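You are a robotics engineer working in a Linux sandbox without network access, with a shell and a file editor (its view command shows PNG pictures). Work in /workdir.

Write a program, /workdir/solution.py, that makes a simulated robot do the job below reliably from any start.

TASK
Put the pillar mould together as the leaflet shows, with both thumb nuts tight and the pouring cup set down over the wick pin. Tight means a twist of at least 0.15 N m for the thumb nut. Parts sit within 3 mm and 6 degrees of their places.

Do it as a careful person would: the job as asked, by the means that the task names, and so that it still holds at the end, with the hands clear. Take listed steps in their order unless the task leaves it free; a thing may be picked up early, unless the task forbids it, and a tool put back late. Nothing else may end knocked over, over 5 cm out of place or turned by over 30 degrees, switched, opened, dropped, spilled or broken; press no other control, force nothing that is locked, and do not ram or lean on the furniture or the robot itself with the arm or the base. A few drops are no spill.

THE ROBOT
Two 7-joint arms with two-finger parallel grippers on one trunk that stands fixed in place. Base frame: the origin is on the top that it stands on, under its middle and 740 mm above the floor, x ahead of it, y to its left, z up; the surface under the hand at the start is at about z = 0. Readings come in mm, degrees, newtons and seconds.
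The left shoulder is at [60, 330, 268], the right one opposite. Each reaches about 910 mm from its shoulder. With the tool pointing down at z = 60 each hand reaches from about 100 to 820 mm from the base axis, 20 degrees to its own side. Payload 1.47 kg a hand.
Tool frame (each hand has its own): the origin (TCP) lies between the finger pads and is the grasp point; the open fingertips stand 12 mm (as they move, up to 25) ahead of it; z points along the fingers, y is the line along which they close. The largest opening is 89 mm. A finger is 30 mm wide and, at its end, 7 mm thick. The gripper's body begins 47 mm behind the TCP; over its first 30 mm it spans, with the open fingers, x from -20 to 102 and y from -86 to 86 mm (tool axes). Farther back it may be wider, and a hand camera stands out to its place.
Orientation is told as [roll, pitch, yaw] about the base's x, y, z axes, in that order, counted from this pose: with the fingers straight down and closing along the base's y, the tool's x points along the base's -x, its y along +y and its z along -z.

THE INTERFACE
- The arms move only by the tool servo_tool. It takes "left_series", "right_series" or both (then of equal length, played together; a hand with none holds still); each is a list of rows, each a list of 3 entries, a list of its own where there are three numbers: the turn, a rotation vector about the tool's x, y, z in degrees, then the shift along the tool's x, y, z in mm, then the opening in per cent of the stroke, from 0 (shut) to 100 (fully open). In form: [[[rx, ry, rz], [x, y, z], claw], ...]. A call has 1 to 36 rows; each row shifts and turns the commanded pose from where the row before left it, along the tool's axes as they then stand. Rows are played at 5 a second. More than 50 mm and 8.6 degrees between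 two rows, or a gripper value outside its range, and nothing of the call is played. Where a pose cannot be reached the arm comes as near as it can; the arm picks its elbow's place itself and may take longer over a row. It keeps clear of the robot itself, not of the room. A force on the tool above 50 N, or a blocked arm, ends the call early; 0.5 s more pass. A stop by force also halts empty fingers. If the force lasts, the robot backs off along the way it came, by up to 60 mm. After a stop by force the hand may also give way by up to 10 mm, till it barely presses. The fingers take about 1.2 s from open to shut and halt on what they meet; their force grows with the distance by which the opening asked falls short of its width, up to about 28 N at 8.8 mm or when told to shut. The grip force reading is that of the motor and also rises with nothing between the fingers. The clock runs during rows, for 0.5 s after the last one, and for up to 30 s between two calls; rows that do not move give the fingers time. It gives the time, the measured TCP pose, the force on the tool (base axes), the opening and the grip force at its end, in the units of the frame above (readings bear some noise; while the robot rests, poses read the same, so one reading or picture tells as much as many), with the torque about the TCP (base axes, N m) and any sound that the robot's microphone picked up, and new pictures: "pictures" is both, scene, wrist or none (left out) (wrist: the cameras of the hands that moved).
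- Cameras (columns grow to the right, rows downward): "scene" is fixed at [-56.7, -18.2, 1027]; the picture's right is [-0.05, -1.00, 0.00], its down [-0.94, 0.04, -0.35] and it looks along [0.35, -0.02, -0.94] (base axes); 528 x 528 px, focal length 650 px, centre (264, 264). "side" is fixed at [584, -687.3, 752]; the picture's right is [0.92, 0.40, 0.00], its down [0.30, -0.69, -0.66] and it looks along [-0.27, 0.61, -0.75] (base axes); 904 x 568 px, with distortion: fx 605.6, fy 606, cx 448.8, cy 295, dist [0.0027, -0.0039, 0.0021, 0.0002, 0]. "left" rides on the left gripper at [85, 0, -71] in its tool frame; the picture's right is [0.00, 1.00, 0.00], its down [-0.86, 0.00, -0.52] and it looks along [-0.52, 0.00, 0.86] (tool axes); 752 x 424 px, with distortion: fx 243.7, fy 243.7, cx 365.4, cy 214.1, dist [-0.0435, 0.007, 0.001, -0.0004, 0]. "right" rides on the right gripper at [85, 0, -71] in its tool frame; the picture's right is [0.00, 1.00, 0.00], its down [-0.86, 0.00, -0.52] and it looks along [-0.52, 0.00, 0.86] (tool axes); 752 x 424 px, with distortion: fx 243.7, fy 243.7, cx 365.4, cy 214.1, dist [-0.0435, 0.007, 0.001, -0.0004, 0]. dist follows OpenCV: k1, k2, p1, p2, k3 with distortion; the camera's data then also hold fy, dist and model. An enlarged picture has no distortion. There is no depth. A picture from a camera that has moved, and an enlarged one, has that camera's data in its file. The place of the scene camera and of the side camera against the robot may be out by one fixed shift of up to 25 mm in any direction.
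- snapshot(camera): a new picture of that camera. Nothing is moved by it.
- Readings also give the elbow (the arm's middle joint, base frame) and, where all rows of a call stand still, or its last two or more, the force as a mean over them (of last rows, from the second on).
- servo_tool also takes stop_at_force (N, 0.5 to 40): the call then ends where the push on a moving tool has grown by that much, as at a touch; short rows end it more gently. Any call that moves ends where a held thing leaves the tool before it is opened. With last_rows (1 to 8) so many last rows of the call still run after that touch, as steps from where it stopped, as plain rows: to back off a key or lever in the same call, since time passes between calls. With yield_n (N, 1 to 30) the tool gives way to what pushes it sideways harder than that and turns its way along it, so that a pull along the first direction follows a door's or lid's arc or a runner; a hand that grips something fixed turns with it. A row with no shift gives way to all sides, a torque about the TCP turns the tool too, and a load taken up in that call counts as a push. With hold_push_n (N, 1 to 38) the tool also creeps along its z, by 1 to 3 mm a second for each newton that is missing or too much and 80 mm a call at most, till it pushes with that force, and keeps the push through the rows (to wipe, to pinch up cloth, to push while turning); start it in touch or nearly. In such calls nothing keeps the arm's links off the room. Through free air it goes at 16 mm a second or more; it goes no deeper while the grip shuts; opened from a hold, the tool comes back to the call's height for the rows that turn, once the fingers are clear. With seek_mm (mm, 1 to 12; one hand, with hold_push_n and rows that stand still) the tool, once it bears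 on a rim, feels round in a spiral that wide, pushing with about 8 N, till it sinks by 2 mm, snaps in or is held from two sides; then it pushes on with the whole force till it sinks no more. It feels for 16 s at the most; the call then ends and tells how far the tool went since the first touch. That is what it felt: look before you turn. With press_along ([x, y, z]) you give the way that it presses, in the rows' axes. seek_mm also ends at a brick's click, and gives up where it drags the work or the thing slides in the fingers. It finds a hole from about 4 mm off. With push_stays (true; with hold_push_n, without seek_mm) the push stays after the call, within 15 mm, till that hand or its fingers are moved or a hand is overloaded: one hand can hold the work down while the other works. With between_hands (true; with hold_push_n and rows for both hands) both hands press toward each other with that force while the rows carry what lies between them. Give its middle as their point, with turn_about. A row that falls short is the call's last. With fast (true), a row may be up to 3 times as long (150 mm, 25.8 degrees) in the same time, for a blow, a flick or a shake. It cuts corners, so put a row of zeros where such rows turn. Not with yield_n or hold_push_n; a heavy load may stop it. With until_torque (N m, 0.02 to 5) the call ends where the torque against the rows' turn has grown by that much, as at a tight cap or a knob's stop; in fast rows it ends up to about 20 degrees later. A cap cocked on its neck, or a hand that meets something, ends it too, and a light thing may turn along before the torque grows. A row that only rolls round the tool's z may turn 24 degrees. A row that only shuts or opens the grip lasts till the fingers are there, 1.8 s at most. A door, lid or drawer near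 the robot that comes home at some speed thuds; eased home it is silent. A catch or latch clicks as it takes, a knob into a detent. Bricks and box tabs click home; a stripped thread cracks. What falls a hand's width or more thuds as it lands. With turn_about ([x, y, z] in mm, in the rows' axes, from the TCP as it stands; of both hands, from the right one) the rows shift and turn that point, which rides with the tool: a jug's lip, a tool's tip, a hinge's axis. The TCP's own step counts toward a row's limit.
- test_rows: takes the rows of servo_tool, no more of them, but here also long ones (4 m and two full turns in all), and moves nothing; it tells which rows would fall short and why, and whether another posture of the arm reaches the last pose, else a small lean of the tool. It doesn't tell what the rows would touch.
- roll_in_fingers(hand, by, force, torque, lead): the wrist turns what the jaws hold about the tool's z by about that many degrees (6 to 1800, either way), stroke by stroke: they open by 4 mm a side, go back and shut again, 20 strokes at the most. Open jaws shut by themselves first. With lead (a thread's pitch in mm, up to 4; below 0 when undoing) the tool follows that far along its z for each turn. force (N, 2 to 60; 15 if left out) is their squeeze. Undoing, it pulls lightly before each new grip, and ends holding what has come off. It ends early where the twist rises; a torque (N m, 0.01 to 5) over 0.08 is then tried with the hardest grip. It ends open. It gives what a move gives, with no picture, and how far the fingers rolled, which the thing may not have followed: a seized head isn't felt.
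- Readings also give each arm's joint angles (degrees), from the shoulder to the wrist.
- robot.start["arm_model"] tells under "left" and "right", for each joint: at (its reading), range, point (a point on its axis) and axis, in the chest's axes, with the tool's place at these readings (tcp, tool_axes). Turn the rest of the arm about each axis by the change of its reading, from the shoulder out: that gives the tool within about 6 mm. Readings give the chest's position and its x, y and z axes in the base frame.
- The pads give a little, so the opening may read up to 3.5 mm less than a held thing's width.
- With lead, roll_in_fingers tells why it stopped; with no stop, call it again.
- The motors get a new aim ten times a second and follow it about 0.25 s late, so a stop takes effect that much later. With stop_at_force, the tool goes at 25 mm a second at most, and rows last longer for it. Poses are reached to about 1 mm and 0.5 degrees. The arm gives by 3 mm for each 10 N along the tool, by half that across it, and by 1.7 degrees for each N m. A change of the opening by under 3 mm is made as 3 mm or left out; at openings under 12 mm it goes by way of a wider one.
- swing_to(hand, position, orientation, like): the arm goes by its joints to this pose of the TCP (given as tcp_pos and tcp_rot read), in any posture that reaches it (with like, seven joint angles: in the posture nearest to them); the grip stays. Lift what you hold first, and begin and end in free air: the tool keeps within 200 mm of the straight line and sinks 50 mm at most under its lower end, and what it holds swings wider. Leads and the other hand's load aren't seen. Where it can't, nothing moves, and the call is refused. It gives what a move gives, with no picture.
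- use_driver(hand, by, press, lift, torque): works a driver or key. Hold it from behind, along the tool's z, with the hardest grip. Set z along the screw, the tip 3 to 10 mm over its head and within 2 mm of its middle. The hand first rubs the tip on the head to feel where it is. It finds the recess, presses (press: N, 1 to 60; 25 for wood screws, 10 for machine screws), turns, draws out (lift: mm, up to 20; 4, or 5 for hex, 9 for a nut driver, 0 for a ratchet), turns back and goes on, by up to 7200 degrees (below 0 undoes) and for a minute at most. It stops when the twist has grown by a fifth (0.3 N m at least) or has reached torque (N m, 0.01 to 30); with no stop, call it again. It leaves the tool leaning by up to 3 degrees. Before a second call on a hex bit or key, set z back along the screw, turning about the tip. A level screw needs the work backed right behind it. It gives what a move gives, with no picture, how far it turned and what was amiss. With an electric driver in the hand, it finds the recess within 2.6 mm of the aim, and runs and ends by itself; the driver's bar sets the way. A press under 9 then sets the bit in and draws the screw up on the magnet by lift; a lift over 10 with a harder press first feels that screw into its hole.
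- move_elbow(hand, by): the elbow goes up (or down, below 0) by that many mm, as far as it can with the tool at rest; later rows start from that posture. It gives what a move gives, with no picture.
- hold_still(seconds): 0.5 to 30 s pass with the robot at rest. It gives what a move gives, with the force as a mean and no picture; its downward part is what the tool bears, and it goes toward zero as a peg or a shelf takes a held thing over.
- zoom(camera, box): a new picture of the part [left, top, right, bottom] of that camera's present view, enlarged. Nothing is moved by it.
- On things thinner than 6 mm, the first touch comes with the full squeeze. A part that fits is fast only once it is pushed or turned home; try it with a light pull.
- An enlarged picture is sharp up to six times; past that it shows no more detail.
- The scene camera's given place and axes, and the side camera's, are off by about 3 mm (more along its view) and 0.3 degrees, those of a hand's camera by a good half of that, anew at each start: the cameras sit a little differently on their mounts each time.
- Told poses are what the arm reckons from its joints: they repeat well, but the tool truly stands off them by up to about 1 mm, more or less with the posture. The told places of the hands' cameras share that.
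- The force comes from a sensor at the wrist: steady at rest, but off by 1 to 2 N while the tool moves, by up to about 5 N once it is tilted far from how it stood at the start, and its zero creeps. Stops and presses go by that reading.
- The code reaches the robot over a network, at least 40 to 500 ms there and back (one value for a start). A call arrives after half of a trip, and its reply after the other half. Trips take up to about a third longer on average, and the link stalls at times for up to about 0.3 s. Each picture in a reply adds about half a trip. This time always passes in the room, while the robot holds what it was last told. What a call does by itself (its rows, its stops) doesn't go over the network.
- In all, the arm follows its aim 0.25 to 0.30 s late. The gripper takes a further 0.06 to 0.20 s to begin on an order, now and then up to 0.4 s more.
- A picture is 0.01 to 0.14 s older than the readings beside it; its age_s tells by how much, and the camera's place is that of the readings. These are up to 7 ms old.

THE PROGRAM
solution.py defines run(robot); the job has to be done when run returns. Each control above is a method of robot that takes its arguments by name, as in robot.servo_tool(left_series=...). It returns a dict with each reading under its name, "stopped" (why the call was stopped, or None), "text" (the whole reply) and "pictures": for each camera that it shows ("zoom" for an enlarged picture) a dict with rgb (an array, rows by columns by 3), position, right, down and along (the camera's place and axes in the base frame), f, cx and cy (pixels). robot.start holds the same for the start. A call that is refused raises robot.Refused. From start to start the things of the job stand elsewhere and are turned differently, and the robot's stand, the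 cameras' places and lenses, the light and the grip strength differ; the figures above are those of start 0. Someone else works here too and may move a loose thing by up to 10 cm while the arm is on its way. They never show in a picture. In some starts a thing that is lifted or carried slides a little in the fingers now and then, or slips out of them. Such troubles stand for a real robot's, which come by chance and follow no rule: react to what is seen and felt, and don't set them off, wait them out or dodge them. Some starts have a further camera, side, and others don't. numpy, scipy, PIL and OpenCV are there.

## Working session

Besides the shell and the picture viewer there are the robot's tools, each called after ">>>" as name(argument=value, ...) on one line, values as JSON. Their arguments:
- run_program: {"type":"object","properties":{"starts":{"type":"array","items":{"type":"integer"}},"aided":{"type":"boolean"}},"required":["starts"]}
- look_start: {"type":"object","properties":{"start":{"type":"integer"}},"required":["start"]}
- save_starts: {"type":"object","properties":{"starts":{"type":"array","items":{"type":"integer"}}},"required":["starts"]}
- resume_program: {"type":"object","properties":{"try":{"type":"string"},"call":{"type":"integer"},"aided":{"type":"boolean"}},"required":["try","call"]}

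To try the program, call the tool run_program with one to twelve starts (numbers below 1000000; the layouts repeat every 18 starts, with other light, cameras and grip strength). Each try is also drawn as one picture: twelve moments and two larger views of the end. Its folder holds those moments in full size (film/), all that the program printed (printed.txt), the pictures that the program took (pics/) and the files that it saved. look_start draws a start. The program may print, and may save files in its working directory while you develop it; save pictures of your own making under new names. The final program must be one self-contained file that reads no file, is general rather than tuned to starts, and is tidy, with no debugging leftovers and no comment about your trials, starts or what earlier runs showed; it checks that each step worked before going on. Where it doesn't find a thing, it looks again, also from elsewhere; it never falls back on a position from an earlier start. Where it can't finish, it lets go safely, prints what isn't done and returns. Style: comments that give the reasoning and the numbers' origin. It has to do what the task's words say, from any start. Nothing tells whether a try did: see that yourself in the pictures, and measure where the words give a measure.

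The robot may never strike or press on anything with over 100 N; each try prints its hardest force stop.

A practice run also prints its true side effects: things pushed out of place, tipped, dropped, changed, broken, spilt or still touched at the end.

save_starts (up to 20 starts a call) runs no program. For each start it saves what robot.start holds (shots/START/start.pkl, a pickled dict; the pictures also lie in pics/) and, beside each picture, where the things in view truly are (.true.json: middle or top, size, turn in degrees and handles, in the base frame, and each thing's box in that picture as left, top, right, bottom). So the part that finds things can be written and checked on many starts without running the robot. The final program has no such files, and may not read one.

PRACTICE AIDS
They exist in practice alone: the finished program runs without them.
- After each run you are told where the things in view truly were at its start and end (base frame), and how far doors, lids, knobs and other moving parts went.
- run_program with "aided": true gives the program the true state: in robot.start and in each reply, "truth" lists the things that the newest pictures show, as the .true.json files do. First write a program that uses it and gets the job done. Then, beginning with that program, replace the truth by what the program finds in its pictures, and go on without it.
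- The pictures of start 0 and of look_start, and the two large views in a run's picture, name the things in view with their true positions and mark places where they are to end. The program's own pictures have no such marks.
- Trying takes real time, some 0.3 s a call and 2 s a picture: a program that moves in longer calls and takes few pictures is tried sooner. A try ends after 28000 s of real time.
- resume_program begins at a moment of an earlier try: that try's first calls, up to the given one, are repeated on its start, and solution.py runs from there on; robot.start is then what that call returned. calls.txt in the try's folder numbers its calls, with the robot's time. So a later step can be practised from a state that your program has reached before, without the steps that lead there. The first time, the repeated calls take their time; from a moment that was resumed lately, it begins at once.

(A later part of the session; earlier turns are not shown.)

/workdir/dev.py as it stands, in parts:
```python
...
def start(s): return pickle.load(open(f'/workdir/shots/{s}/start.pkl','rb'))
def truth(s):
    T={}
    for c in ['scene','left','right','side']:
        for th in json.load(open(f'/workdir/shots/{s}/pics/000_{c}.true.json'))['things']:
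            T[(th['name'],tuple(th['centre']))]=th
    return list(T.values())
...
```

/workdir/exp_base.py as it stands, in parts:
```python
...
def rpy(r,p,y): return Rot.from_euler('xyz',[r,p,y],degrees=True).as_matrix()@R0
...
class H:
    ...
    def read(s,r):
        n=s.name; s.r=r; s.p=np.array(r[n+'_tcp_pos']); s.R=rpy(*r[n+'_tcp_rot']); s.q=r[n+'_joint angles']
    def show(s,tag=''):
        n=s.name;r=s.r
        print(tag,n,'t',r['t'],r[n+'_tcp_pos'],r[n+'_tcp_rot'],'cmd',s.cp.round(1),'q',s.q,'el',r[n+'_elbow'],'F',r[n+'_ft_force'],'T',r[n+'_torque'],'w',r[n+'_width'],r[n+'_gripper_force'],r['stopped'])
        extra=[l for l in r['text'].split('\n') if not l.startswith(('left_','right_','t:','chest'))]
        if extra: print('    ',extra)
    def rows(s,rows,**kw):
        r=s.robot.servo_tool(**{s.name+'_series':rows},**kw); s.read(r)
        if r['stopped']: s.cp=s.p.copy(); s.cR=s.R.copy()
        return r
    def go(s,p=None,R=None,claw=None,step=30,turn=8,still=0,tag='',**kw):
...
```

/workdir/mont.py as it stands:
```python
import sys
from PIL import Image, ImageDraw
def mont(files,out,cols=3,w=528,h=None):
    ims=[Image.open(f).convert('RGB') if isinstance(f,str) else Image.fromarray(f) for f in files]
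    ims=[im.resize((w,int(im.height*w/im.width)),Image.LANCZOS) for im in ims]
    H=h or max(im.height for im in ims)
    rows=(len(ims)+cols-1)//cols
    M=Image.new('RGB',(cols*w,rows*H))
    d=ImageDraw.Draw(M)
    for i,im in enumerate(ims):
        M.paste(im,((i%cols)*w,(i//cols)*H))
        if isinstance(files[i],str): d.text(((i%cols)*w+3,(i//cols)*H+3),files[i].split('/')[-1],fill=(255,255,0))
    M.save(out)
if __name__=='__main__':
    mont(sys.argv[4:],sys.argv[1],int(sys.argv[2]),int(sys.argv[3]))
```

```bash
cd /workdir; cat src/30_vision.py; cat k1.py; cat vt.py; cat exp_base.py
```

```text
# ----------------------------------------------------------------------------------------
# Vision
# ----------------------------------------------------------------------------------------

class Camera:
    """fix is the camera's true pose in the frame of its told pose; calibration finds it."""

    def __init__(self, name):
        self.name, self.fix = name, np.eye(4)


def told_pose(picture):
    pose = shift(picture["position"])
    axes = np.column_stack([picture[key] for key in ("right", "down", "along")])
    pose[:3, :3] = Rotation.from_matrix(axes).as_matrix()
    return pose


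class View:
    """One picture with its camera; for a hand camera also the tool's pose and opening."""

    def __init__(self, picture, camera, tool=None, width=None, gain=None):
        self.camera, self.told, self.tool, self.width = camera, told_pose(picture), tool, width
        self.focal = np.array([picture["f"], picture.get("fy", picture["f"])])
        self.centre = np.array([picture["cx"], picture["cy"]]) - 0.5  # array indices
        self.dist = np.array(picture.get("dist", np.zeros(5)), float)
        rgb = picture["rgb"].astype(np.float32)
        self.size = np.array(rgb.shape[1::-1])
        self.gain = grey_balance(rgb) if gain is None else gain
        self.rgb = rgb * self.gain
        self._layers = {}

    @property
    def pose(self):
        return self.told @ self.camera.fix

    @property
    def eye(self):
        return place(self.pose)

    def project(self, points):
        """Pixels of points; those behind the lens or far outside it land off the picture."""
        local = apply(inverse(self.pose), points)
        depth = np.maximum(local[..., 2], 1e-3)
        x, y = local[..., 0] / depth, local[..., 1] / depth
        k1, k2, p1, p2, k3 = self.dist
        r2 = np.minimum(x * x + y * y, 6.0)
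        scale = 1 + r2 * (k1 + r2 * (k2 + r2 * k3))
        bent = np.stack([x * scale + 2 * p1 * x * y + p2 * (r2 + 2 * x * x),
                         y * scale + 2 * p2 * x * y + p1 * (r2 + 2 * y * y)], -1)
        return np.where(r2[..., None] < 6.0, bent * self.focal + self.centre, -1e4)

    def rays(self, pixels):
        flat = (np.asarray(pixels, float).reshape(-1, 1, 2) - self.centre) / self.focal
        flat = cv2.undistortPoints(flat, np.eye(3), self.dist).reshape(-1, 2)
        return unit(np.c_[flat, np.ones(len(flat))]) @ self.pose[:3, :3].T

    def on_level(self, pixels, z):
        """Where the rays through the pixels meet the level plane at height z."""
        rays = self.rays(pixels)
        return self.eye + rays * ((z - self.eye[2]) / np.minimum(rays[:, 2], -1e-3))[:, None]

    def pixels_per_mm(self, point):
        return self.focal[0] / max(apply(inverse(self.pose), point)[2], 20.0)

    def in_frame(self, pixels, margin=3):
        return np.all((pixels >= margin) & (pixels < self.size - margin), axis=-1)

    def behind_gripper(self, points):
        """Which points this camera's own fingers or palm hide."""
        if self.tool is None:
            return np.zeros(len(points), bool)
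        to_tool = inverse(self.tool)
        eye = apply(to_tool, self.eye)
        ways = apply(to_tool, points) - eye
        boxes = gripper_boxes(self.width)[:-3] + [[-1, -0.3, -1], [1, 0.3, 1]]
        cuts = (boxes[:, :, None, :] - eye) / np.where(abs(ways) < 1e-9, 1e-9, ways)
        enter, leave = cuts.min(1).max(-1), cuts.max(1).min(-1)
        return np.any((enter < leave) & (enter < 1) & (leave > 0), axis=0)

    def layer(self, colour, blur):
        """The share (0..1) of a colour in each pixel; for None, the shades themselves."""
        if (colour, blur) not in self._layers:
            if colour is None:
                image = np.sqrt(self.rgb + 10)  # evens out edges in light and in shadow
            else:
                image = colour_share(cv2.GaussianBlur(self.rgb, (0, 0), 0.8), colour)
            self._layers[colour, blur] = cv2.GaussianBlur(image, (0, 0), blur)
        return self._layers[colour, blur]


def grey_balance(rgb):
    """Gains that take out the colour cast: board, table and walls are mostly grey."""
    pixels = rgb[::4, ::4].reshape(-1, 3)
    top, low = pixels.max(1), pixels.min(1)
    grey = pixels[(top > 45) & (top < 250) & (top - low < 0.25 * top)]
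    if len(grey) < 200:
        return np.ones(3, np.float32)
    return 1 / np.median(grey / grey.mean(1, keepdims=True), axis=0)


def colour_share(rgb, colour):
    """Chroma over brightness, so that shadow hardly matters; 0.5 is the border.

    The parts reach about twice the border's value. The pink wall, the blue-grey camera
    pole and the wooden stand (against yellow) stay at about half of it.
    """
    r, g, b = np.moveaxis(rgb / (rgb.sum(-1, keepdims=True) + 25), -1, 0)
    strength = {"pink": lambda: np.minimum(r - g, 2.2 * (b - g)) / 0.09,
                "blue": lambda: np.minimum(b - r, 2.5 * (g - r)) / 0.14,
                "yellow": lambda: np.minimum(g - b, r - b) / 0.14,
                "wood": lambda: np.minimum(r - b, 2.5 * (g - b)) / 0.10}[colour]()
    return np.clip(strength - 0.5, 0, 1).astype(np.float32)


def crosses(part, points, directions, steps):
    """Whether the lines from points along directions, tried at steps, enter the part."""
    to_part = inverse(part.pose)
    start, way = apply(to_part, points), directions @ to_part[:3, :3].T
    near = np.linalg.norm(np.cross(part.shape.middle - start, way), axis=1) < part.shape.radius
    hit = np.zeros(len(points), bool)
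    tried = start[near, None] + steps[:, None] * way[near, None]
    hit[near] = part.shape.contains(tried).any(1)
    return hit


SIGHT_STEPS = np.r_[0.3, 0.6, 1, 1.5, 2.2, 3, 4, 5.5, np.arange(7, 200, 2.0)]


def visible_edges(part, view, others):
    """Edge samples of a part that the view shows: points and tangents, in the base frame."""
    samples = part.shape.edges_from(apply(inverse(part.pose), view.eye))
    points, tangents = apply(part.pose, samples[:, :3]), samples[:, 3:] @ part.pose[:3, :3].T
    keep = view.in_frame(view.project(points)) & ~view.behind_gripper(points)
    for blocker in (part, *others):
        index = np.flatnonzero(keep)
        keep[index] = ~crosses(blocker, points[index], unit(view.eye - points[index]), SIGHT_STEPS)
    return points[keep], tangents[keep]


class Edges:
    """The visible edge samples of a part in a view, each with the picture's edges near it.

    With by_colour only the silhouette counts, and only where the part's colour ends the
    right way round: that finds the part from far off. Without, any change of shade does.
    """

    PEAKS = 4

    def __init__(self, part, view, others, reach, by_colour):
        self.view = view
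        points, tangents = visible_edges(part, view, others)
        sight = unit(view.eye - points)
        across = unit(np.cross(tangents, sight))
        if by_colour:
            steps = np.r_[-SIGHT_STEPS[:50], 0, SIGHT_STEPS[:50]]
            inner, outer = (crosses(part, points + s * across, sight, steps) for s in (-0.7, 0.7))
            across *= np.where(inner, 1, -1)[:, None]
            points, tangents, across = (a[inner != outer] for a in (points, tangents, across))
        self.local = apply(inverse(part.pose), points)
        pixels = view.project(points)
        along = unit(view.project(points + 0.1 * tangents) - pixels)
        self.normals = along[:, ::-1] * [1, -1]
        self.normals *= np.sign(((view.project(points + across) - pixels) * self.normals)
                                .sum(1, keepdims=True))
        self.scale = view.pixels_per_mm(part.middle)
        self.peaks = self.strength = np.zeros((len(points), self.PEAKS))
        if len(points):
            self._search(pixels, along, max(reach * self.scale, 3.0),
                         part.shape.colour if by_colour else None)

    def _search(self, pixels, along, reach, colour):
        step = max(0.5, reach / 24)
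        offsets = step * np.arange(-round(reach / step) - 2, round(reach / step) + 3)
        image = self.view.layer(colour, max(0.7, round(step)))
        profile = 0
        for slide in (-1.5, 0, 1.5):  # a mean along the edge quiets the grain
            at = (pixels + slide * along)[:, None] + offsets[:, None] * self.normals[:, None]
            profile = profile + cv2.remap(image, at.astype(np.float32), None, cv2.INTER_CUBIC,
                                          borderMode=cv2.BORDER_REPLICATE) / 3
        change = profile[:, :-2] - profile[:, 2:]
        # Scaled so that a clear edge gives about 1 and grain about 0.1.
        slope = np.maximum(change, 0) / 0.15 if colour else np.linalg.norm(change, axis=2) / 0.6
        before, here, after = slope[:, :-2], slope[:, 1:-1], slope[:, 2:]
        strength = here * ((here > before) & (here >= after) & (here > 0.2))
        exact = offsets[2:-2] + step * (before - after) / (2 * np.minimum(
            before - 2 * here + after, -1e-6))
        best = np.argsort(-strength, axis=1)[:, :self.PEAKS]
        self.strength = np.minimum(np.take_along_axis(strength, best, 1), 2.0)
        found = np.where(self.strength > 0, np.take_along_axis(exact, best, 1), 0)
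        self.peaks = (pixels * self.normals).sum(1, keepdims=True) + found

    def levels(self, pose):
        """The samples' places along their normals, in pixels, with the part at pose."""
        return (self.view.project(apply(pose, self.local)) * self.normals).sum(1)

    def match(self, levels, tolerance):
        """Each sample's distance to the edge that suits it best, and the trust in it."""
        sigma = max(tolerance * self.scale, 0.7)
        gaps = self.peaks - levels[:, None]
        trust = np.sqrt(self.strength) * np.exp(-0.5 * (gaps / sigma) ** 2)
        best = trust.argmax(1)[:, None]
        return (np.take_along_axis(gaps, best, 1)[:, 0],
                np.take_along_axis(trust, best, 1)[:, 0] / sigma ** 2)

    def hits(self, pose):
        near = abs(self.peaks - self.levels(pose)[:, None]) < max(0.35 * self.scale, 1.0)
        return np.any(near & (self.strength > 0), axis=1)


# How far a pose may stray from the first guess: three shifts (mm), three turns (degrees).
FREE = (10, 10, 10, 20, 20, 20)
LEVEL = (10, 10, 0.01, 0.01, 0.01, 10)
MOUNT_SPREAD = (2.5, 2.5, 3.5, 0.25, 0.25, 0.25)  # the stated error of a hand camera's pose


def nudge(step):
    return shift(step[:3]) @ turn(step[3:])


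def fit(part, views, spread, reach, others=(), frame=None, calibrate=None):
    """Move the part until its edges lie on those of the pictures.

    It moves in the axes of frame (by default the base's, about the part's middle), held
    back by spread. reach is how far off the guess may be. calibrate names a camera whose
    mounting error is found along with it. Returns the part and the share of its visible
    edges that the pictures bear out.
    """
    frame = shift(part.middle) if frame is None else frame
    start, first_fix = inverse(frame) @ part.pose, calibrate and calibrate.fix
    prior = 1 / np.square(np.r_[spread, MOUNT_SPREAD if calibrate else []])
    state = np.zeros(len(prior))

    def pose_for(values):
        if calibrate:
            calibrate.fix = first_fix @ nudge(values[6:])
        return frame @ nudge(values[:6]) @ start

    reaches = [reach / 2 ** k for k in range(6) if reach / 2 ** k > 1.1] + [1.0, 0.7]
    for stage in reaches:
        moved = Part(part.shape, pose_for(state))
        by_colour = bool(part.shape.colour) and stage > 1.1
        found = [Edges(moved, view, others, stage, by_colour) for view in views]
        found = [edges for edges in found if len(edges.local)]
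        if not found:
            return Part(part.shape, pose_for(0 * state)), 0.0

        def levels(values):
            pose = pose_for(values)
            return np.concatenate([edges.levels(pose) for edges in found])

        jacobian = np.column_stack([(levels(state + 0.01 * e) - levels(state - 0.01 * e)) / 0.02
                                    for e in np.eye(len(state))])
        for tolerance in stage * np.geomspace(0.6, 0.2, 6):
            pose = pose_for(state)
            gaps, trust = np.hstack([edges.match(edges.levels(pose), tolerance) for edges in found])
            weighted = jacobian.T * trust * 0.25  # neighbouring samples share their errors
            state = state + np.linalg.solve(weighted @ jacobian + np.diag(prior),
                                            weighted @ gaps - prior * state)
    pose = pose_for(state)
    hits = np.concatenate([edges.hits(pose) for edges in found])
    return Part(part.shape, pose), hits.sum() / max(len(hits), 25)


def blobs(view, colour, z):
    """Patches of a colour: where their middles lie at height z, and their sizes in mm^2."""
    mask = (view.layer(colour, 0.7) > 0.5).astype(np.uint8)
    mask = cv2.morphologyEx(mask, cv2.MORPH_CLOSE, np.ones((3, 3), np.uint8))
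    _, _, stats, centres = cv2.connectedComponentsWithStats(mask)
    result = []
    for area, centre in zip(stats[1:, cv2.CC_STAT_AREA], centres[1:]):
        if area >= 20:
            point = view.on_level(centre, z)[0]
            slant = unit(point - view.eye) @ view.pose[:3, 2]
            if not view.behind_gripper(point[None])[0]:
                result.append((point, area * slant / view.pixels_per_mm(point) ** 2))
    return result


def silhouette(part, view, shrink):
    """The part's outline filled in, in a picture that is shrink times smaller."""
    pixels = np.round((view.project(part.skin) + 0.5) / shrink - 0.5).astype(int)
    size = np.round(view.size / shrink).astype(int)
    pixels = pixels[np.all((pixels >= 0) & (pixels < size), axis=1)]
    mask = np.zeros(size[::-1], np.uint8)
    mask[pixels[:, 1], pixels[:, 0]] = 1
    return cv2.morphologyEx(mask, cv2.MORPH_CLOSE, np.ones((3, 3), np.uint8))


def colour_match(part, view, search):
    """How well the part's silhouette covers a patch of its colour and ends where that ends.

    Returns the best match (1 is perfect) within search mm, and the part slid there.
    """
    shrink = max(1.0, round(2.0 * view.pixels_per_mm(part.middle) * 2) / 2)
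    body = silhouette(part, view, shrink)
    if body.sum() < 10:
        return 0.0, part
    fringe = cv2.dilate(body, np.ones((5, 5), np.uint8))
    x, y, w, h = cv2.boundingRect(fringe)
    fringe = fringe - body
    template = (body / body.sum() - 0.7 * fringe / max(fringe.sum(), 1))[y:y + h, x:x + w]
    pad = round(search * view.pixels_per_mm(part.middle) / shrink)
    share = cv2.resize(view.layer(part.shape.colour, 0.7), body.shape[::-1],
                       interpolation=cv2.INTER_AREA)
    window = np.pad(share, pad)[y:y + h + 2 * pad, x:x + w + 2 * pad]
    scores = cv2.matchTemplate(window, template.astype(np.float32), cv2.TM_CCORR)
    _, best, _, spot = cv2.minMaxLoc(scores)
    middle = part.middle
    moved = view.on_level(view.project(middle) + shrink * (np.array(spot) - pad), middle[2])[0]
    return best, Part(part.shape, shift(moved - middle) @ part.pose)


def pose_by_colour(shape, views, xy, support, others=()):
    """Find how a coloured part lies near xy, trying each way in which it can rest.

    support(xy) is the height of the top there. Returns the part and a score up to 1.
    """
    guesses = []
    for index, rest in enumerate(shape.rests):
        spins = shape.is_round and abs(rest[2, 2]) > 0.99
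        ranked = []
        for yaw in [0] if spins else range(0, 360, 15):
            part = resting(shape, turn(Z, yaw) @ rest, xy, support(xy))
            _, part = colour_match(part, views[0], 45)
            _, part = colour_match(part, views[0], 8)
            ranked.append((np.mean([colour_match(part, view, 8)[0] for view in views]), part))
        ranked.sort(key=lambda guess: -guess[0])
        # A half turned end for end looks much the same, so keep the runner-up as well.
        unlike = [guess for guess in ranked if np.linalg.norm(
            rotation_vector(inverse(ranked[0][1].pose) @ guess[1].pose)) > 100]
        guesses += ranked[:1] + unlike[:1]
    guesses.sort(key=lambda guess: -guess[0])
    results = []
    for match, part in guesses[:6]:
        if match > guesses[0][0] - 0.2:
            part, share = fit(part, views, FREE, 8, others)
            match = np.mean([colour_match(part, view, 0)[0] for view in views])
            results.append((part, (share + match) / 2))
    return max(results, key=lambda result: result[1])


def poses_by_edges(shape, view, z, area, count=3, grid=2.0):
    """Likely poses of a flat, upright shape that stands at height z within area (x0, y0, x1, y1).

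    The picture is mapped onto the plane of the shape's top face, and the face's edges are
    slid and turned over it. Edge directions are doubled, so light and dark may swap.
    """
    levels = shape.edges[:, 2]
    top = max(np.unique(levels), key=lambda level: (abs(levels - level) < 0.8).sum() + level / 99)
    samples = shape.edges[abs(levels - top) < 0.8]
    plane = np.stack(np.meshgrid(np.arange(area[0], area[2], grid),
                                 np.arange(area[1], area[3], grid), z + top), -1)[:, :, 0]
    pixels = view.project(plane)
    image = cv2.remap(view.layer(None, 0.7).mean(2), pixels.astype(np.float32), None,
                      cv2.INTER_LINEAR, borderMode=cv2.BORDER_REPLICATE)
    slope = (cv2.Sobel(image, -1, 1, 0) + 1j * cv2.Sobel(image, -1, 0, 1)) / 8
    field = slope ** 2 / (abs(slope) ** 2 + 0.15 ** 2) * view.in_frame(pixels)
    half = math.ceil(shape.radius / grid)
    found = []
    for yaw in range(0, 180, 2):
        spin = np.exp(1j * math.radians(yaw))
        points = (samples[:, 0] + 1j * samples[:, 1]) * spin / grid
        template = np.zeros((2 * half + 1, 2 * half + 1), complex)
        np.add.at(template, (np.round(points.imag).astype(int) + half,
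                             np.round(points.real).astype(int) + half),
                  -((samples[:, 3] + 1j * samples[:, 4]) * spin) ** 2 / len(samples))
        scores = sum(cv2.filter2D(take(field).astype(np.float32), -1,
                                  take(template).astype(np.float32),
                                  borderType=cv2.BORDER_CONSTANT) for take in (np.real, np.imag))
        _, score, _, (column, row) = cv2.minMaxLoc(scores)
        found.append((score, Part(shape, shift(plane[row, column, :2], z) @ turn(Z, yaw))))
    result = []
    for score, part in sorted(found, key=lambda item: -item[0]):
        if all(np.linalg.norm(part.middle - other.middle) > 15 for _, other in result):
            result.append((score, part))
    return result[:count]


import numpy as np,pickle
from scipy.spatial.transform import Rotation as Rot
from dev import start
S=start(0)
class K:
    def __init__(s,m):
        s.at=np.array(m['at']);s.pt=np.array(m['point'])+[0,0,268];s.ax=np.array(m['axis']);s.ax/=np.linalg.norm(s.ax,axis=1,keepdims=True)
        s.p=np.array(m['tcp'])+[0,0,268];s.R=np.array(m['tool_axes']).T
    def fk(s,q):
        R=np.eye(3);t=np.zeros(3);P=[];A=[];F=[]
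        for i in range(7):
            P.append(R@s.pt[i]+t);A.append(R@s.ax[i])
            r=Rot.from_rotvec(s.ax[i]*np.radians(q[i]-s.at[i])).as_matrix()
            t=t+R@(s.pt[i]-r@s.pt[i]);R=R@r;F.append((R,t))
        return R@s.p+t,R@s.R,np.array(P),np.array(A),F
    def ik(s,q,p,R,w=300):
        q=np.array(q,float)
        for it in range(6):
            pp,RR,P,A,_=s.fk(q)
            e=np.r_[p-pp,w*Rot.from_matrix(R@RR.T).as_rotvec()]
            J=np.r_[np.cross(A,pp-P).T,w*A.T]
            q+=np.degrees(J.T@np.linalg.solve(J@J.T+np.eye(6),e))
        return q
if __name__=='__main__':
  np.set_printoptions(precision=1,suppress=True,linewidth=150)
  for run in('003','004'):
    for h,log in zip(('left','right'),pickle.load(open(f'runs/{run}_start0/log.pkl','rb'))):
        k=K(S['arm_model'][h])
        for (p0,R0,q0),(p1,R1,q1) in zip(log,log[1:]):
            rv=Rot.from_matrix(R0.T@R1).as_rotvec()
            if np.linalg.norm(p1-p0)<100 and np.linalg.norm(rv)<.5: continue
            q=q0
            for t in np.linspace(0,1,30): q=k.ik(q,p0+t*(p1-p0),R0@Rot.from_rotvec(rv*t).as_matrix())
            print(h[0],np.array(q1),'err',q-q1,np.linalg.norm(k.fk(q1)[0]-p1).round(1))
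  k=K(S['arm_model']['left']); p,R,P,A,F=k.fk([38.3,-48.0,-29.8,131.2,-23.2,91.7,-163.2]);print(P,A)
  c=P[4]+A[4]*((P[3]-P[4])@A[4]);print('corner',c)
import sys,time,pickle,glob
exec(''.join(open(f).read() for f in sorted(glob.glob('/workdir/src/[123]*.py'))))
import dev
from mont import mont
def toolpose(p,rot): 
    T=shift(p); T[:3,:3]=Rotation.from_euler('xyz',rot,degrees=True).as_matrix(); return T@FINGERS_DOWN
def overlay(view,parts,others=()):
    im=np.clip(view.rgb,0,255).astype(np.uint8).copy()
    for part in parts:
        e=Edges(part,view,[o for o in (*others,*parts) if o is not part],0.7,False)
        if not len(e.local): continue
        for a,o in zip(view.project(apply(part.pose,e.local)),e.hits(part.pose)): cv2.circle(im,(int(a[0]*8),int(a[1]*8)),9,(0,255,0) if o else (255,0,0),-1,cv2.LINE_AA,3)
    return im
def desc(p): return f"{p.shape.name} mid {p.middle.round(2)} yaw {heading(p.pose[:3,0]):.2f} tilt {p.tilt:.2f} axis {p.axis.round(2)}"
import numpy as np, pickle, math
from scipy.spatial.transform import Rotation as Rot
R0=np.diag([-1.,1.,-1.])
def rpy(r,p,y): return Rot.from_euler('xyz',[r,p,y],degrees=True).as_matrix()@R0
def to_rpy(R): return Rot.from_matrix(R@R0.T).as_euler('xyz',degrees=True)
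class H:
    def __init__(s,robot,name):
        s.robot=robot; s.name=name; s.claw=100; s.read(robot.start); s.cp=s.p.copy(); s.cR=s.R.copy(); s.log=[]
    def read(s,r):
        n=s.name; s.r=r; s.p=np.array(r[n+'_tcp_pos']); s.R=rpy(*r[n+'_tcp_rot']); s.q=r[n+'_joint angles']
    def show(s,tag=''):
        n=s.name;r=s.r
        print(tag,n,'t',r['t'],r[n+'_tcp_pos'],r[n+'_tcp_rot'],'cmd',s.cp.round(1),'q',s.q,'el',r[n+'_elbow'],'F',r[n+'_ft_force'],'T',r[n+'_torque'],'w',r[n+'_width'],r[n+'_gripper_force'],r['stopped'])
        extra=[l for l in r['text'].split('\n') if not l.startswith(('left_','right_','t:','chest'))]
        if extra: print('    ',extra)
    def rows(s,rows,**kw):
        r=s.robot.servo_tool(**{s.name+'_series':rows},**kw); s.read(r)
        if r['stopped']: s.cp=s.p.copy(); s.cR=s.R.copy()
        return r
    def go(s,p=None,R=None,claw=None,step=30,turn=8,still=0,tag='',**kw):
        p=s.cp if p is None else np.array(p,float); R=s.cR if R is None else R
        if claw is not None: s.claw=claw
        rv=Rot.from_matrix(s.cR.T@R).as_rotvec(degrees=True)
        n=max(1,math.ceil(max(np.linalg.norm(p-s.cp)/step,np.linalg.norm(rv)/turn)))
        rows=[];d=(p-s.cp)/n;Rc=s.cR
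        for i in range(n):
            rows.append([list(map(float,rv/n)),list(map(float,Rc.T@d)),s.claw]); Rc=Rc@Rot.from_rotvec(rv/n,degrees=True).as_matrix()
        rows+= [[[0,0,0],[0,0,0],s.claw]]*still
        s.cp=p.copy(); s.cR=R.copy()
        for i in range(0,len(rows),36):
            r=s.rows(rows[i:i+36],**kw)
            if r['stopped']: break
        s.show(tag); s.log.append((s.p,s.R,s.q))
        return r
    def zoom(s,P,k=6,cam=None):
        cam=cam or s.name
        c=s.robot.start['pictures'][cam]
        if cam in('left','right'):
            pos=s.p+s.R@np.array([85,0,-71.]); A=np.array([[0,1,0],[-.856,0,-.517],[-.517,0,.856]])@s.R.T
        else: pos=c['position']; A=np.array([c['right'],c['down'],c['along']])
        q=A@(np.array(P,float)-pos); u=c['f']*q[:2]/q[2]+[c['cx'],c['cy']]
        h,w=c['rgb'].shape[:2]; u=np.clip(u,[w/k/2,h/k/2],[w-w/k/2,h-h/k/2])
        r=s.robot.zoom(camera=cam,box=[int(u[0]-w/k/2),int(u[1]-h/k/2),int(u[0]+w/k/2),int(u[1]+h/k/2)])
        return r['pictures']['zoom']
```

View /workdir/start0/pics/000_side.png

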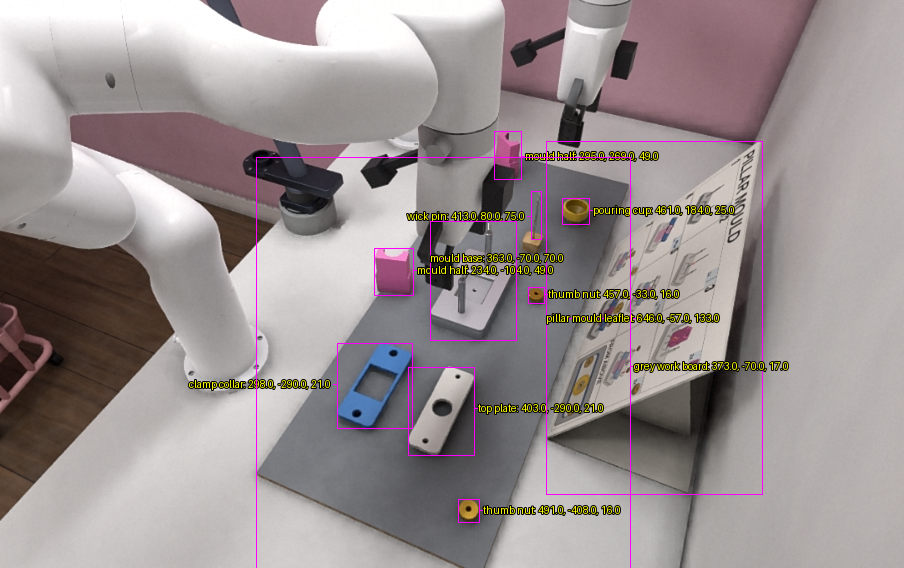

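```bash
cd /workdir; cat dev.py; python3 -c "
import dev,json
S=dev.start(0)
print(S.keys())
print(json.dumps(S['arm_model'],default=lambda o:o.tolist()))
import glob
for f in sorted(glob.glob('shots/0/pics/*scene*true.json')): print(open(f).read()[:2500])
"; ls runs/004_start0; cat runs/004_start0/calls.txt | head -10
```

```text
import numpy as np, cv2, json, pickle
from PIL import Image, ImageDraw
def load(path):
    c=json.load(open(path.replace('.png','.json')))
    for k in ('position','right','down','along','dist'):
        if k in c: c[k]=np.array(c[k],float)
    c['rgb']=np.array(Image.open(path).convert('RGB'))
    return c
def start(s): return pickle.load(open(f'/workdir/shots/{s}/start.pkl','rb'))
def truth(s):
    T={}
    for c in ['scene','left','right','side']:
        for th in json.load(open(f'/workdir/shots/{s}/pics/000_{c}.true.json'))['things']:
            T[(th['name'],tuple(th['centre']))]=th
    return list(T.values())
def axes(c):
    M=np.array([c['right'],c['down'],c['along']],float)
    u,_,vt=np.linalg.svd(M); return u@vt
def proj(c,P):
    q=(np.asarray(P,float)-c['position'])@axes(c).T
    x=q[...,0]/q[...,2]; y=q[...,1]/q[...,2]
    bad=q[...,2]<=0
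    if 'dist' in c:
        k1,k2,p1,p2,k3=c['dist']; r2=x*x+y*y; g=1+k1*r2+k2*r2**2+k3*r2**3
        x,y=x*g+2*p1*x*y+p2*(r2+2*x*x), y*g+p1*(r2+2*y*y)+2*p2*x*y
    u=np.stack([c['f']*x+c['cx'],c.get('fy',c['f'])*y+c['cy']],-1)
    u[bad]=-1e4
    return u
def ray(c,uv):
    uv=np.asarray(uv,float).reshape(-1,2)
    K=np.array([[c['f'],0,c['cx']],[0,c.get('fy',c['f']),c['cy']],[0,0,1]])
    n=cv2.undistortPoints(uv.reshape(-1,1,2),K,c.get('dist',np.zeros(5))).reshape(-1,2)
    d=np.c_[n,np.ones(len(n))]@axes(c)
    return d/np.linalg.norm(d,axis=1,keepdims=True)
def onz(c,uv,z):
    d=ray(c,uv); return c['position']+d*((z-c['position'][2])/d[:,2])[:,None]
def ortho(c,z,x0,x1,y0,y1,res):
    # rows: x descending, cols: y descending
    xs=np.arange(x1,x0,-res); ys=np.arange(y1,y0,-res)
    X,Y=np.meshgrid(xs,ys,indexing='ij')
    u=proj(c,np.stack([X,Y,np.full_like(X,z,dtype=float)],-1)).astype(np.float32)
    return cv2.remap(c['rgb'],u[...,0],u[...,1],cv2.INTER_CUBIC)
dict_keys(['stopped', 'text', 't', 'left_tcp_pos', 'left_tcp_rot', 'left_ft_force', 'left_torque', 'left_width', 'left_gripper_force', 'left_joint angles', 'left_elbow', 'right_tcp_pos', 'right_tcp_rot', 'right_ft_force', 'right_torque', 'right_width', 'right_gripper_force', 'right_joint angles', 'right_elbow', 'chest position', 'chest axes', 'pictures', 'arm_model'])
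{"left": {"at": [28.75, -2.54, 2.98, 111.79, 0.14, 70.75, -148.4], "range": [[-175.0, 175.0], [-116.0, 118.0], [-175.0, 175.0], [-3.0, 181.0], [-175.0, 175.0], [-95.0, 178.0], [-175.0, 175.0]], "point": [[60.0, 330.0, 0.0], [60.0, 330.0, 0.0], [48.6, 336.2, 292.7], [93.2, 308.6, 295.1], [390.0, 125.2, 255.2], [390.0, 125.2, 255.2], [454.7, 85.3, 158.2]], "axis": [[0.0, 0.0, -1.0], [0.481, 0.8767, 0.0], [0.0388, -0.0213, -0.999], [0.5259, 0.8505, 0.0023], [-0.8033, 0.4958, 0.3299], [0.5252, 0.851, 0.0], [0.0001, -0.0001, 1.0]], "slides": [false, false, false, false, false, false, false], "tcp": [454.7, 85.3, 8.4], "tool_axes": [[-1.0, 0.0015, 0.0001], [0.0015, 1.0, 0.0001], [-0.0001, 0.0001, -1.0]]}, "right": {"at": [76.72, -39.57, -46.82, 130.38, -28.19, 80.4, -137.54], "range": [[-175.0, 175.0], [-116.0, 118.0], [-175.0, 175.0], [-3.0, 181.0], [-175.0, 175.0], [-95.0, 178.0], [-175.0, 175.0]], "point": [[60.0, -330.0, 0.0], [60.0, -330.0, 0.0], [17.1, -511.7, 225.9], [60.7, -493.5, 248.8], [343.1, -285.0, 258.9], [343.1, -285.0, 258.9], [399.2, -233.8, 161.9]], "axis": [[0.0, 0.0, 1.0], [-0.9732, 0.2298, 0.0], [-0.1464, -0.62, 0.7708], [-0.5368, 0.7043, 0.4646], [0.7278, 0.6651, -0.1672], [-0.6747, 0.7381, -0.0013], [0.0006, -0.0012, -1.0]], "slides": [false, false, false, false, false, false, false], "tcp": [399.3, -234.0, 12.1], "tool_axes": [[-1.0, 0.0005, -0.0006], [0.0005, 1.0, -0.0012], [0.0006, -0.0012, -1.0]]}}
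{"time_s": 0.0, "things": [{"name": "wick pin", "centre": [413.0, 80.0, 75.0], "size": [4.0, 4.0, 125.0], "yaw": -90.0, "tilt": 0, "foot_top_z": [12.0, 137.0], "box": [182, 184, 192, 215]}, {"name": "mould half", "centre": [295.0, 269.0, 49.0], "size": [56.0, 22.0, 80.0], "yaw": 142.0, "tilt": 0, "foot_top_z": [9.0, 89.0], "box": [49, 257, 95, 305]}, {"name": "mould half", "centre": [234.0, -104.0, 49.0], "size": [56.0, 22.0, 80.0], "yaw": -166.0, "tilt": 0, "foot_top_z": [9.0, 89.0], "box": [293, 284, 320, 333]}, {"name": "clamp collar", "centre": [298.0, -290.0, 21.0], "size": [136.0, 56.0, 8.0], "yaw": -90.0, "tilt": 0, "foot_top_z": [17.0, 25.0], "box": [372, 253, 457, 289]}, {"name": "top plate", "centre": [403.0, -290.0, 21.0], "size": [136.0, 46.0, 8.0], "yaw": -90.0, "tilt": 0, "foot_top_z": [17.0, 25.0], "box": [366, 199, 448, 228]}, {"name": "pouring cup", "centre": [461.0, 184.0, 25.0], "size": [46.0, 46.0, 31.0], "yaw": 28.0, "tilt": 0, "foot_top_z": [9.0, 40.0], "box": [116, 177, 144, 205]}, {"name": "thumb nut", "centre": [457.0, -33.0, 16.0], "size": [26.0, 26.0, 14.0], "yaw": 145.0, "tilt": 0, "foot_top_z": [9.0, 23.0], "box": [249, 184, 264, 199]}, {"name": "thumb nut", "centre": [491.0, -408.0, 16.0], "size": [26.0, 26.0, 14.0], "yaw": 124.0, "tilt": 0, "foot_top_z": [9.0, 23.0], "box": [459, 159, 475, 174]}, {"name": "pillar mould leaflet", "centre": [646.0, -57.0, 133.0], "size": [420.0, 193.0, 265.0], "yaw": -90.0, "tilt": 0, "foot_top_z": [0.0, 265.0], "box": [145, 0, 399, 153]}, {"name": "mould base", "centre": [363.0, -70.0, 70.0], "size": [160.0, 90.0, 121.0], "yaw": -90.0, "tilt": 0, "foot_top_z": [9.0, 130.0], "box": [232, 210, 330, 269]}, {"name": "grey work board", "centre": [373.0, -70.0, 17.0], "size": [800.0, 320.0, 33.0], "yaw": -90.0, "tilt":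 0, "foot_top_z": [0.0, 33.0], "box": [38, 148, 528, 340]}]}
calls.txt
film
film.png
log.pkl
pics
pics.pkl
printed.txt
solution.py
1 3.2 s servo_tool
2 4.2 s servo_tool
3 6.3 s servo_tool
4 8.6 s servo_tool
5 9.0 s zoom
6 11.0 s servo_tool
7 11.5 s zoom
8 13.5 s servo_tool
9 16.0 s servo_tool
10 17.7 s servo_tool
```

```bash
cd /workdir; python3 -c "
import dev
for s in range(18):
    T=dev.truth(s); B=[t for t in T if t['name']=='mould base'][0]['centre']
    o=f'{s:2d} B({B[0]:.0f},{B[1]:.0f})'
    for n,a in (('mould half','H'),('pouring cup','C'),('thumb nut','N')):
        for t in T:
            if t['name']==n: o+=f\" {a}({t['centre'][0]:.0f},{t['centre'][1]:.0f}\"+(f\",y{t['yaw']:.0f}\" if a=='H' else '')+(f\",z{t['centre'][2]:.0f},t{t['tilt']}\" if t['tilt'] else '')+')'
    S=dev.start(s)
    o+=f\" L{[round(v) for v in S['left_tcp_pos']]} R{[round(v) for v in S['right_tcp_pos']]} {'side' if 'side' in S['pictures'] else ''}\"
    print(o)
"
cat > /tmp/e.py <<'EOF'

def run(robot):
    L=H(robot,'left'); R=H(robot,'right')
    r=robot.test_rows(left_series=[[[0,0,-120],[0,0,0],100]])
    print(r.keys()); print(r['text'])
    r=robot.test_rows(left_series=[[[0,0,120],[0,0,0],100],[[0,0,0],[0,0,100],100],[[0,0,0],[-900,0,0],100]])
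    print(r['text'])
    r=robot.move_elbow(hand='right',by=60); R.read(r); R.show('elbow')
    r=robot.swing_to(hand='right',position=[400,-300,330],orientation=[0,0,-170],like=[5,-10,0,110,0,70,0]); R.read(r); R.show('swing')
    r=robot.swing_to(hand='left',position=[400,230,330],orientation=[0,0,170],like=[16,-10,0,110,0,70,10]); L.read(r); L.show('swing')
    L.cp=L.p.copy(); L.cR=L.R.copy(); R.cp=R.p.copy(); R.cR=R.R.copy()
    # touch the board with shut fingers
    R.go([400,-150-30,100],rpy(0,0,-170),claw=0)
    R.go([400,-180,45],step=30,still=2)
    R.go([400,-180,25],step=5,stop_at_force=4,tag='touch5')
    r=robot.hold_still(seconds=0.5); R.read(r); R.show('still')
    R.go([400,-180,40],step=30,still=2)
    R.go([400,-180,25],step=1,stop_at_force=4,tag='touch1')
    r=robot.hold_still(seconds=0.5); R.read(r); R.show('still')
    R.go([400,-180,40],step=30,still=2)
    R.go([400,-180,25],step=2,stop_at_force=2,tag='touch2')
    r=robot.hold_still(seconds=0.5); R.read(r); R.show('still')
    r=R.rows([[[0,0,0],[0,0,0],0]]*10,hold_push_n=8); R.show('push8')
    r=R.rows([[[0,0,0],[0,0,0],0]]*3); R.show('after')
    r=R.rows([[[0,0,0],[0,0,0],0]]*10,hold_push_n=15,yield_n=2); R.show('push15 yield')
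    r=R.rows([[[0,0,0],[0,0,-10],0]]); R.show('after')
    r=R.rows([[[0,0,0],[0,0,2],0]]*10,yield_n=2,stop_at_force=5); R.show('yield down')
    R.cp=R.p.copy(); R.cR=R.R.copy()
    R.go([400,-180,200],step=30,still=2)
    for k in range(4):
        R.go([400,-180,200-10*k-10],step=1,stop_at_force=1+k,tag='free%d'%(k+1))
    r=robot.roll_in_fingers(hand='right',by=200,force=15,torque=0.2,lead=1); R.read(r); R.show('roll'); print(r.keys())
EOF
cat exp_base.py /tmp/e.py > solution.py
```

```text
 0 B(363,-70) H(295,269,y142) H(234,-104,y-166) C(461,184) N(457,-33) N(491,-408) L[454, 86, 276] R[400, -234, 280] side
 1 B(363,30) H(223,-45,y-137) H(224,248,y103) C(349,339) N(495,-86) N(540,-253,z12,t55) L[396, 240, 324] R[449, -112, 266] side
 2 B(313,80) H(252,414,y-14) H(207,122,y-76) C(384,308) N(422,8) N(355,-238) L[368, 281, 357] R[378, -102, 342] side
 3 B(363,80) H(259,242,y48) H(250,321,y-33) C(330,325) N(499,-26) N(531,-190) L[422, 327, 288] R[461, -40, 344] side
 4 B(363,80) H(239,-8,y100) H(159,262,y56,z11,t90) C(401,361) N(452,187) N(460,-192) L[415, 417, 324] R[524, -25, 306] side
 5 B(363,80) H(250,39,y99) H(240,387,y-125) C(514,359) N(442,161) N(433,-249) L[385, 378, 336] R[462, 24, 353] side
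 6 B(363,-120) H(261,-64,y117) H(251,164,y131) C(506,161) N(488,-47) N(483,-410) L[382, 87, 349] R[321, -225, 364] side
 7 B(363,-70) H(221,-116,y-45) H(230,19,y-17) C(368,150) N(506,-34) N(410,-403) L[450, 106, 279] R[406, -222, 323] side
 8 B(313,30) H(201,-57,y-4) H(195,63,y33) C(288,286) N(434,56) N(449,-307) L[358, 158, 330] R[383, -87, 287] side
 9 B(363,30) H(257,357,y119) H(261,266,y99) C(460,294) N(465,-61) N(465,-259) L[357, 161, 355] R[434, -161, 284] side
10 B(363,30) H(234,50,y162,z20,t90) H(232,174,y127) C(382,303) N(467,35) N(351,-295) L[409, 217, 281] R[380, -99, 292] side
11 B(313,30) H(193,333,y-169) H(204,236,y120) C(436,338) N(405,-110) N(410,-196) L[361, 153, 328] R[367, -135, 328] side
12 B(363,80) H(270,27,y123) H(253,205,y62) C(478,404) N(461,31) N(331,-247) L[392, 246, 273] R[389, -40, 286] side
13 B(363,-120) H(250,44,y-134) H(261,-30,y138) C(356,197) N(514,-170) N(531,-376) L[528, 13, 278] R[344, -310, 337] side
14 B(313,80) H(185,273,y-46) H(167,145,y-90) C(374,393) N(412,14) N(434,-247) L[361, 289, 347] R[381, -90, 289] side
15 B(313,80) H(182,-72,y-128) H(149,13,y-15,z17,t90) C(425,397) N(436,-7) N(467,-246) L[375, 271, 360] R[438, -148, 254] side
16 B(313,-20) H(205,46,y154) H(186,189,y-45) C(410,225) N(447,-15) N(471,-273) L[432, 166, 273] R[442, -135, 277] side
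17 B(313,-70) H(266,268,y75) H(172,-18,y160) C(274,169) N(435,-76) N(357,-392) L[319, 33, 364] R[386, -256, 308] side
```

>>> run_program(starts=[0], aided=true)

```text
start 0: the program ran to its end; ended at 54 s after 26 calls; force stops 0; side effects: none; picture: runs/005_start0/film.png
truly, at the start (base frame, mm): wick pin middle [413.0, 80.0, 75.0], turned -90.0 degrees; mould half middle [295.0, 269.0, 49.0], turned 142.0 degrees; mould half middle [234.0, -104.0, 49.0], turned -166.0 degrees; clamp collar middle [298.0, -290.0, 21.0], turned -90.0 degrees; top plate middle [403.0, -290.0, 21.0], turned -90.0 degrees; pouring cup middle [461.0, 184.0, 25.0], turned 28.0 degrees; thumb nut middle [457.0, -33.0, 16.0], turned 145.0 degrees; thumb nut middle [491.0, -408.0, 16.0], turned 124.0 degrees; pillar mould leaflet middle [646.0, -57.0, 133.0], turned -90.0 degrees; mould base middle [363.0, -70.0, 70.0], turned -90.0 degrees; grey work board middle [373.0, -70.0, 17.0], turned -90.0 degrees
truly, at the end (base frame, mm): wick pin middle [413.0, 80.0, 75.0], turned -90.0 degrees; mould half middle [295.0, 269.0, 49.0], turned 142.0 degrees; mould half middle [234.0, -104.0, 49.0], turned -166.0 degrees; clamp collar middle [298.0, -290.0, 21.0], turned -90.0 degrees; top plate middle [403.0, -290.0, 21.0], turned -90.0 degrees; pouring cup middle [461.0, 184.0, 25.0], turned 28.0 degrees; thumb nut middle [457.0, -33.0, 16.0], turned 145.0 degrees; thumb nut middle [491.0, -408.0, 16.0], turned 124.0 degrees; mould base middle [363.0, -70.0, 70.0], turned -90.0 degrees; grey work board middle [373.0, -70.0, 17.0], turned -90.0 degrees; pillar mould leaflet middle [646.0, -57.0, 133.0], turned -90.0 degrees
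now lies on the row's line, as far along as the tool got
     ["right joints allow a turn about the tool's z of: [160.0, -190.0]", "stopped in row 4 (right hand): the force on the tool changed by as much as was asked; the commanded pose now lies on the row's line, as far along as the tool got"]
 right t 39.9 [399.6, -180.1, 200.2] [-0.2, -0.2, -170.1] cmd [ 400. -180.  200.] q [10.4, -17.5, 12.5, 139.1, 4.6, 58.2, 10.0] el [20.0, -326.0, 563.0] F [0.0, -0.1, 0.0] T [0.02, -0.01, 0.01] w 0.0 23.1 None
     ["right joints allow a turn about the tool's z of: [210.0, -190.0]"]
free1 right t 42.8 [399.9, -180.1, 189.6] [-0.2, -0.2, -170.0] cmd [ 400. -180.  190.] q [10.4, -16.6, 12.7, 140.2, 4.6, 56.3, 10.1] el [24.2, -325.0, 562.9] F [0.1, -0.2, 0.1] T [0.04, 0.01, 0.01] w 0.0 22.8 None
     ["right joints allow a turn about the tool's z of: [210.0, -190.0]"]
free2 right t 45.7 [399.4, -180.0, 179.6] [-0.2, -0.2, -170.1] cmd [ 400. -180.  180.] q [10.4, -15.8, 12.8, 141.2, 4.5, 54.4, 10.2] el [28.0, -324.0, 564.0] F [0.0, -0.1, 0.1] T [0.02, 0.0, 0.0] w 0.0 22.6 None
     ["right joints allow a turn about the tool's z of: [210.0, -190.0]"]
free3 right t 48.5 [400.0, -179.8, 169.2] [-0.2, -0.2, -170.1] cmd [ 400. -180.  170.] q [10.4, -14.8, 13.0, 142.1, 4.4, 52.5, 10.3] el [33.2, -322.9, 564.2] F [0.1, 0.0, -0.1] T [0.01, 0.01, 0.01] w 0.0 22.8 None
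     ["right joints allow a turn about the tool's z of: [210.0, -190.0]"]
free4 right t 51.4 [400.0, -180.1, 160.1] [-0.2, -0.2, -170.1] cmd [ 400. -180.  160.] q [10.4, -13.9, 13.1, 143.0, 4.3, 50.8, 10.4] el [38.0, -322.2, 564.9] F [0.1, -0.3, 0.0] T [0.05, 0.01, 0.01] w 0.0 22.7 None
     ["right joints allow a turn about the tool's z of: [170.0, -190.0]"]
roll right t 53.8 [400.1, -180.0, 160.2] [-0.2, -0.2, -170.1] cmd [ 400. -180.  160.] q [10.4, -13.9, 13.1, 143.0, 4.3, 50.8, 10.4] el [38.0, -322.2, 564.9] F [0.2, -0.2, 0.0] T [0.03, 0.03, 0.01] w 0.0 22.4 the jaws are shut, and hold nothing
     ['fingers rolled: 0.0', 'strokes: 0', 'stopped: the jaws are shut, and hold nothing']
dict_keys(['stopped', 'text', 't', 'left_tcp_pos', 'left_tcp_rot', 'left_ft_force', 'left_mean force', 'left_torque', 'left_width', 'left_gripper_force', 'left_joint angles', 'left_elbow', 'right_tcp_pos', 'right_tcp_rot', 'right_ft_force', 'right_mean force', 'right_torque', 'right_width', 'right_gripper_force', 'right_joint angles', 'right_elbow', 'chest position', 'chest axes', 'fingers rolled', 'strokes', 'truth', 'pictures'])
```

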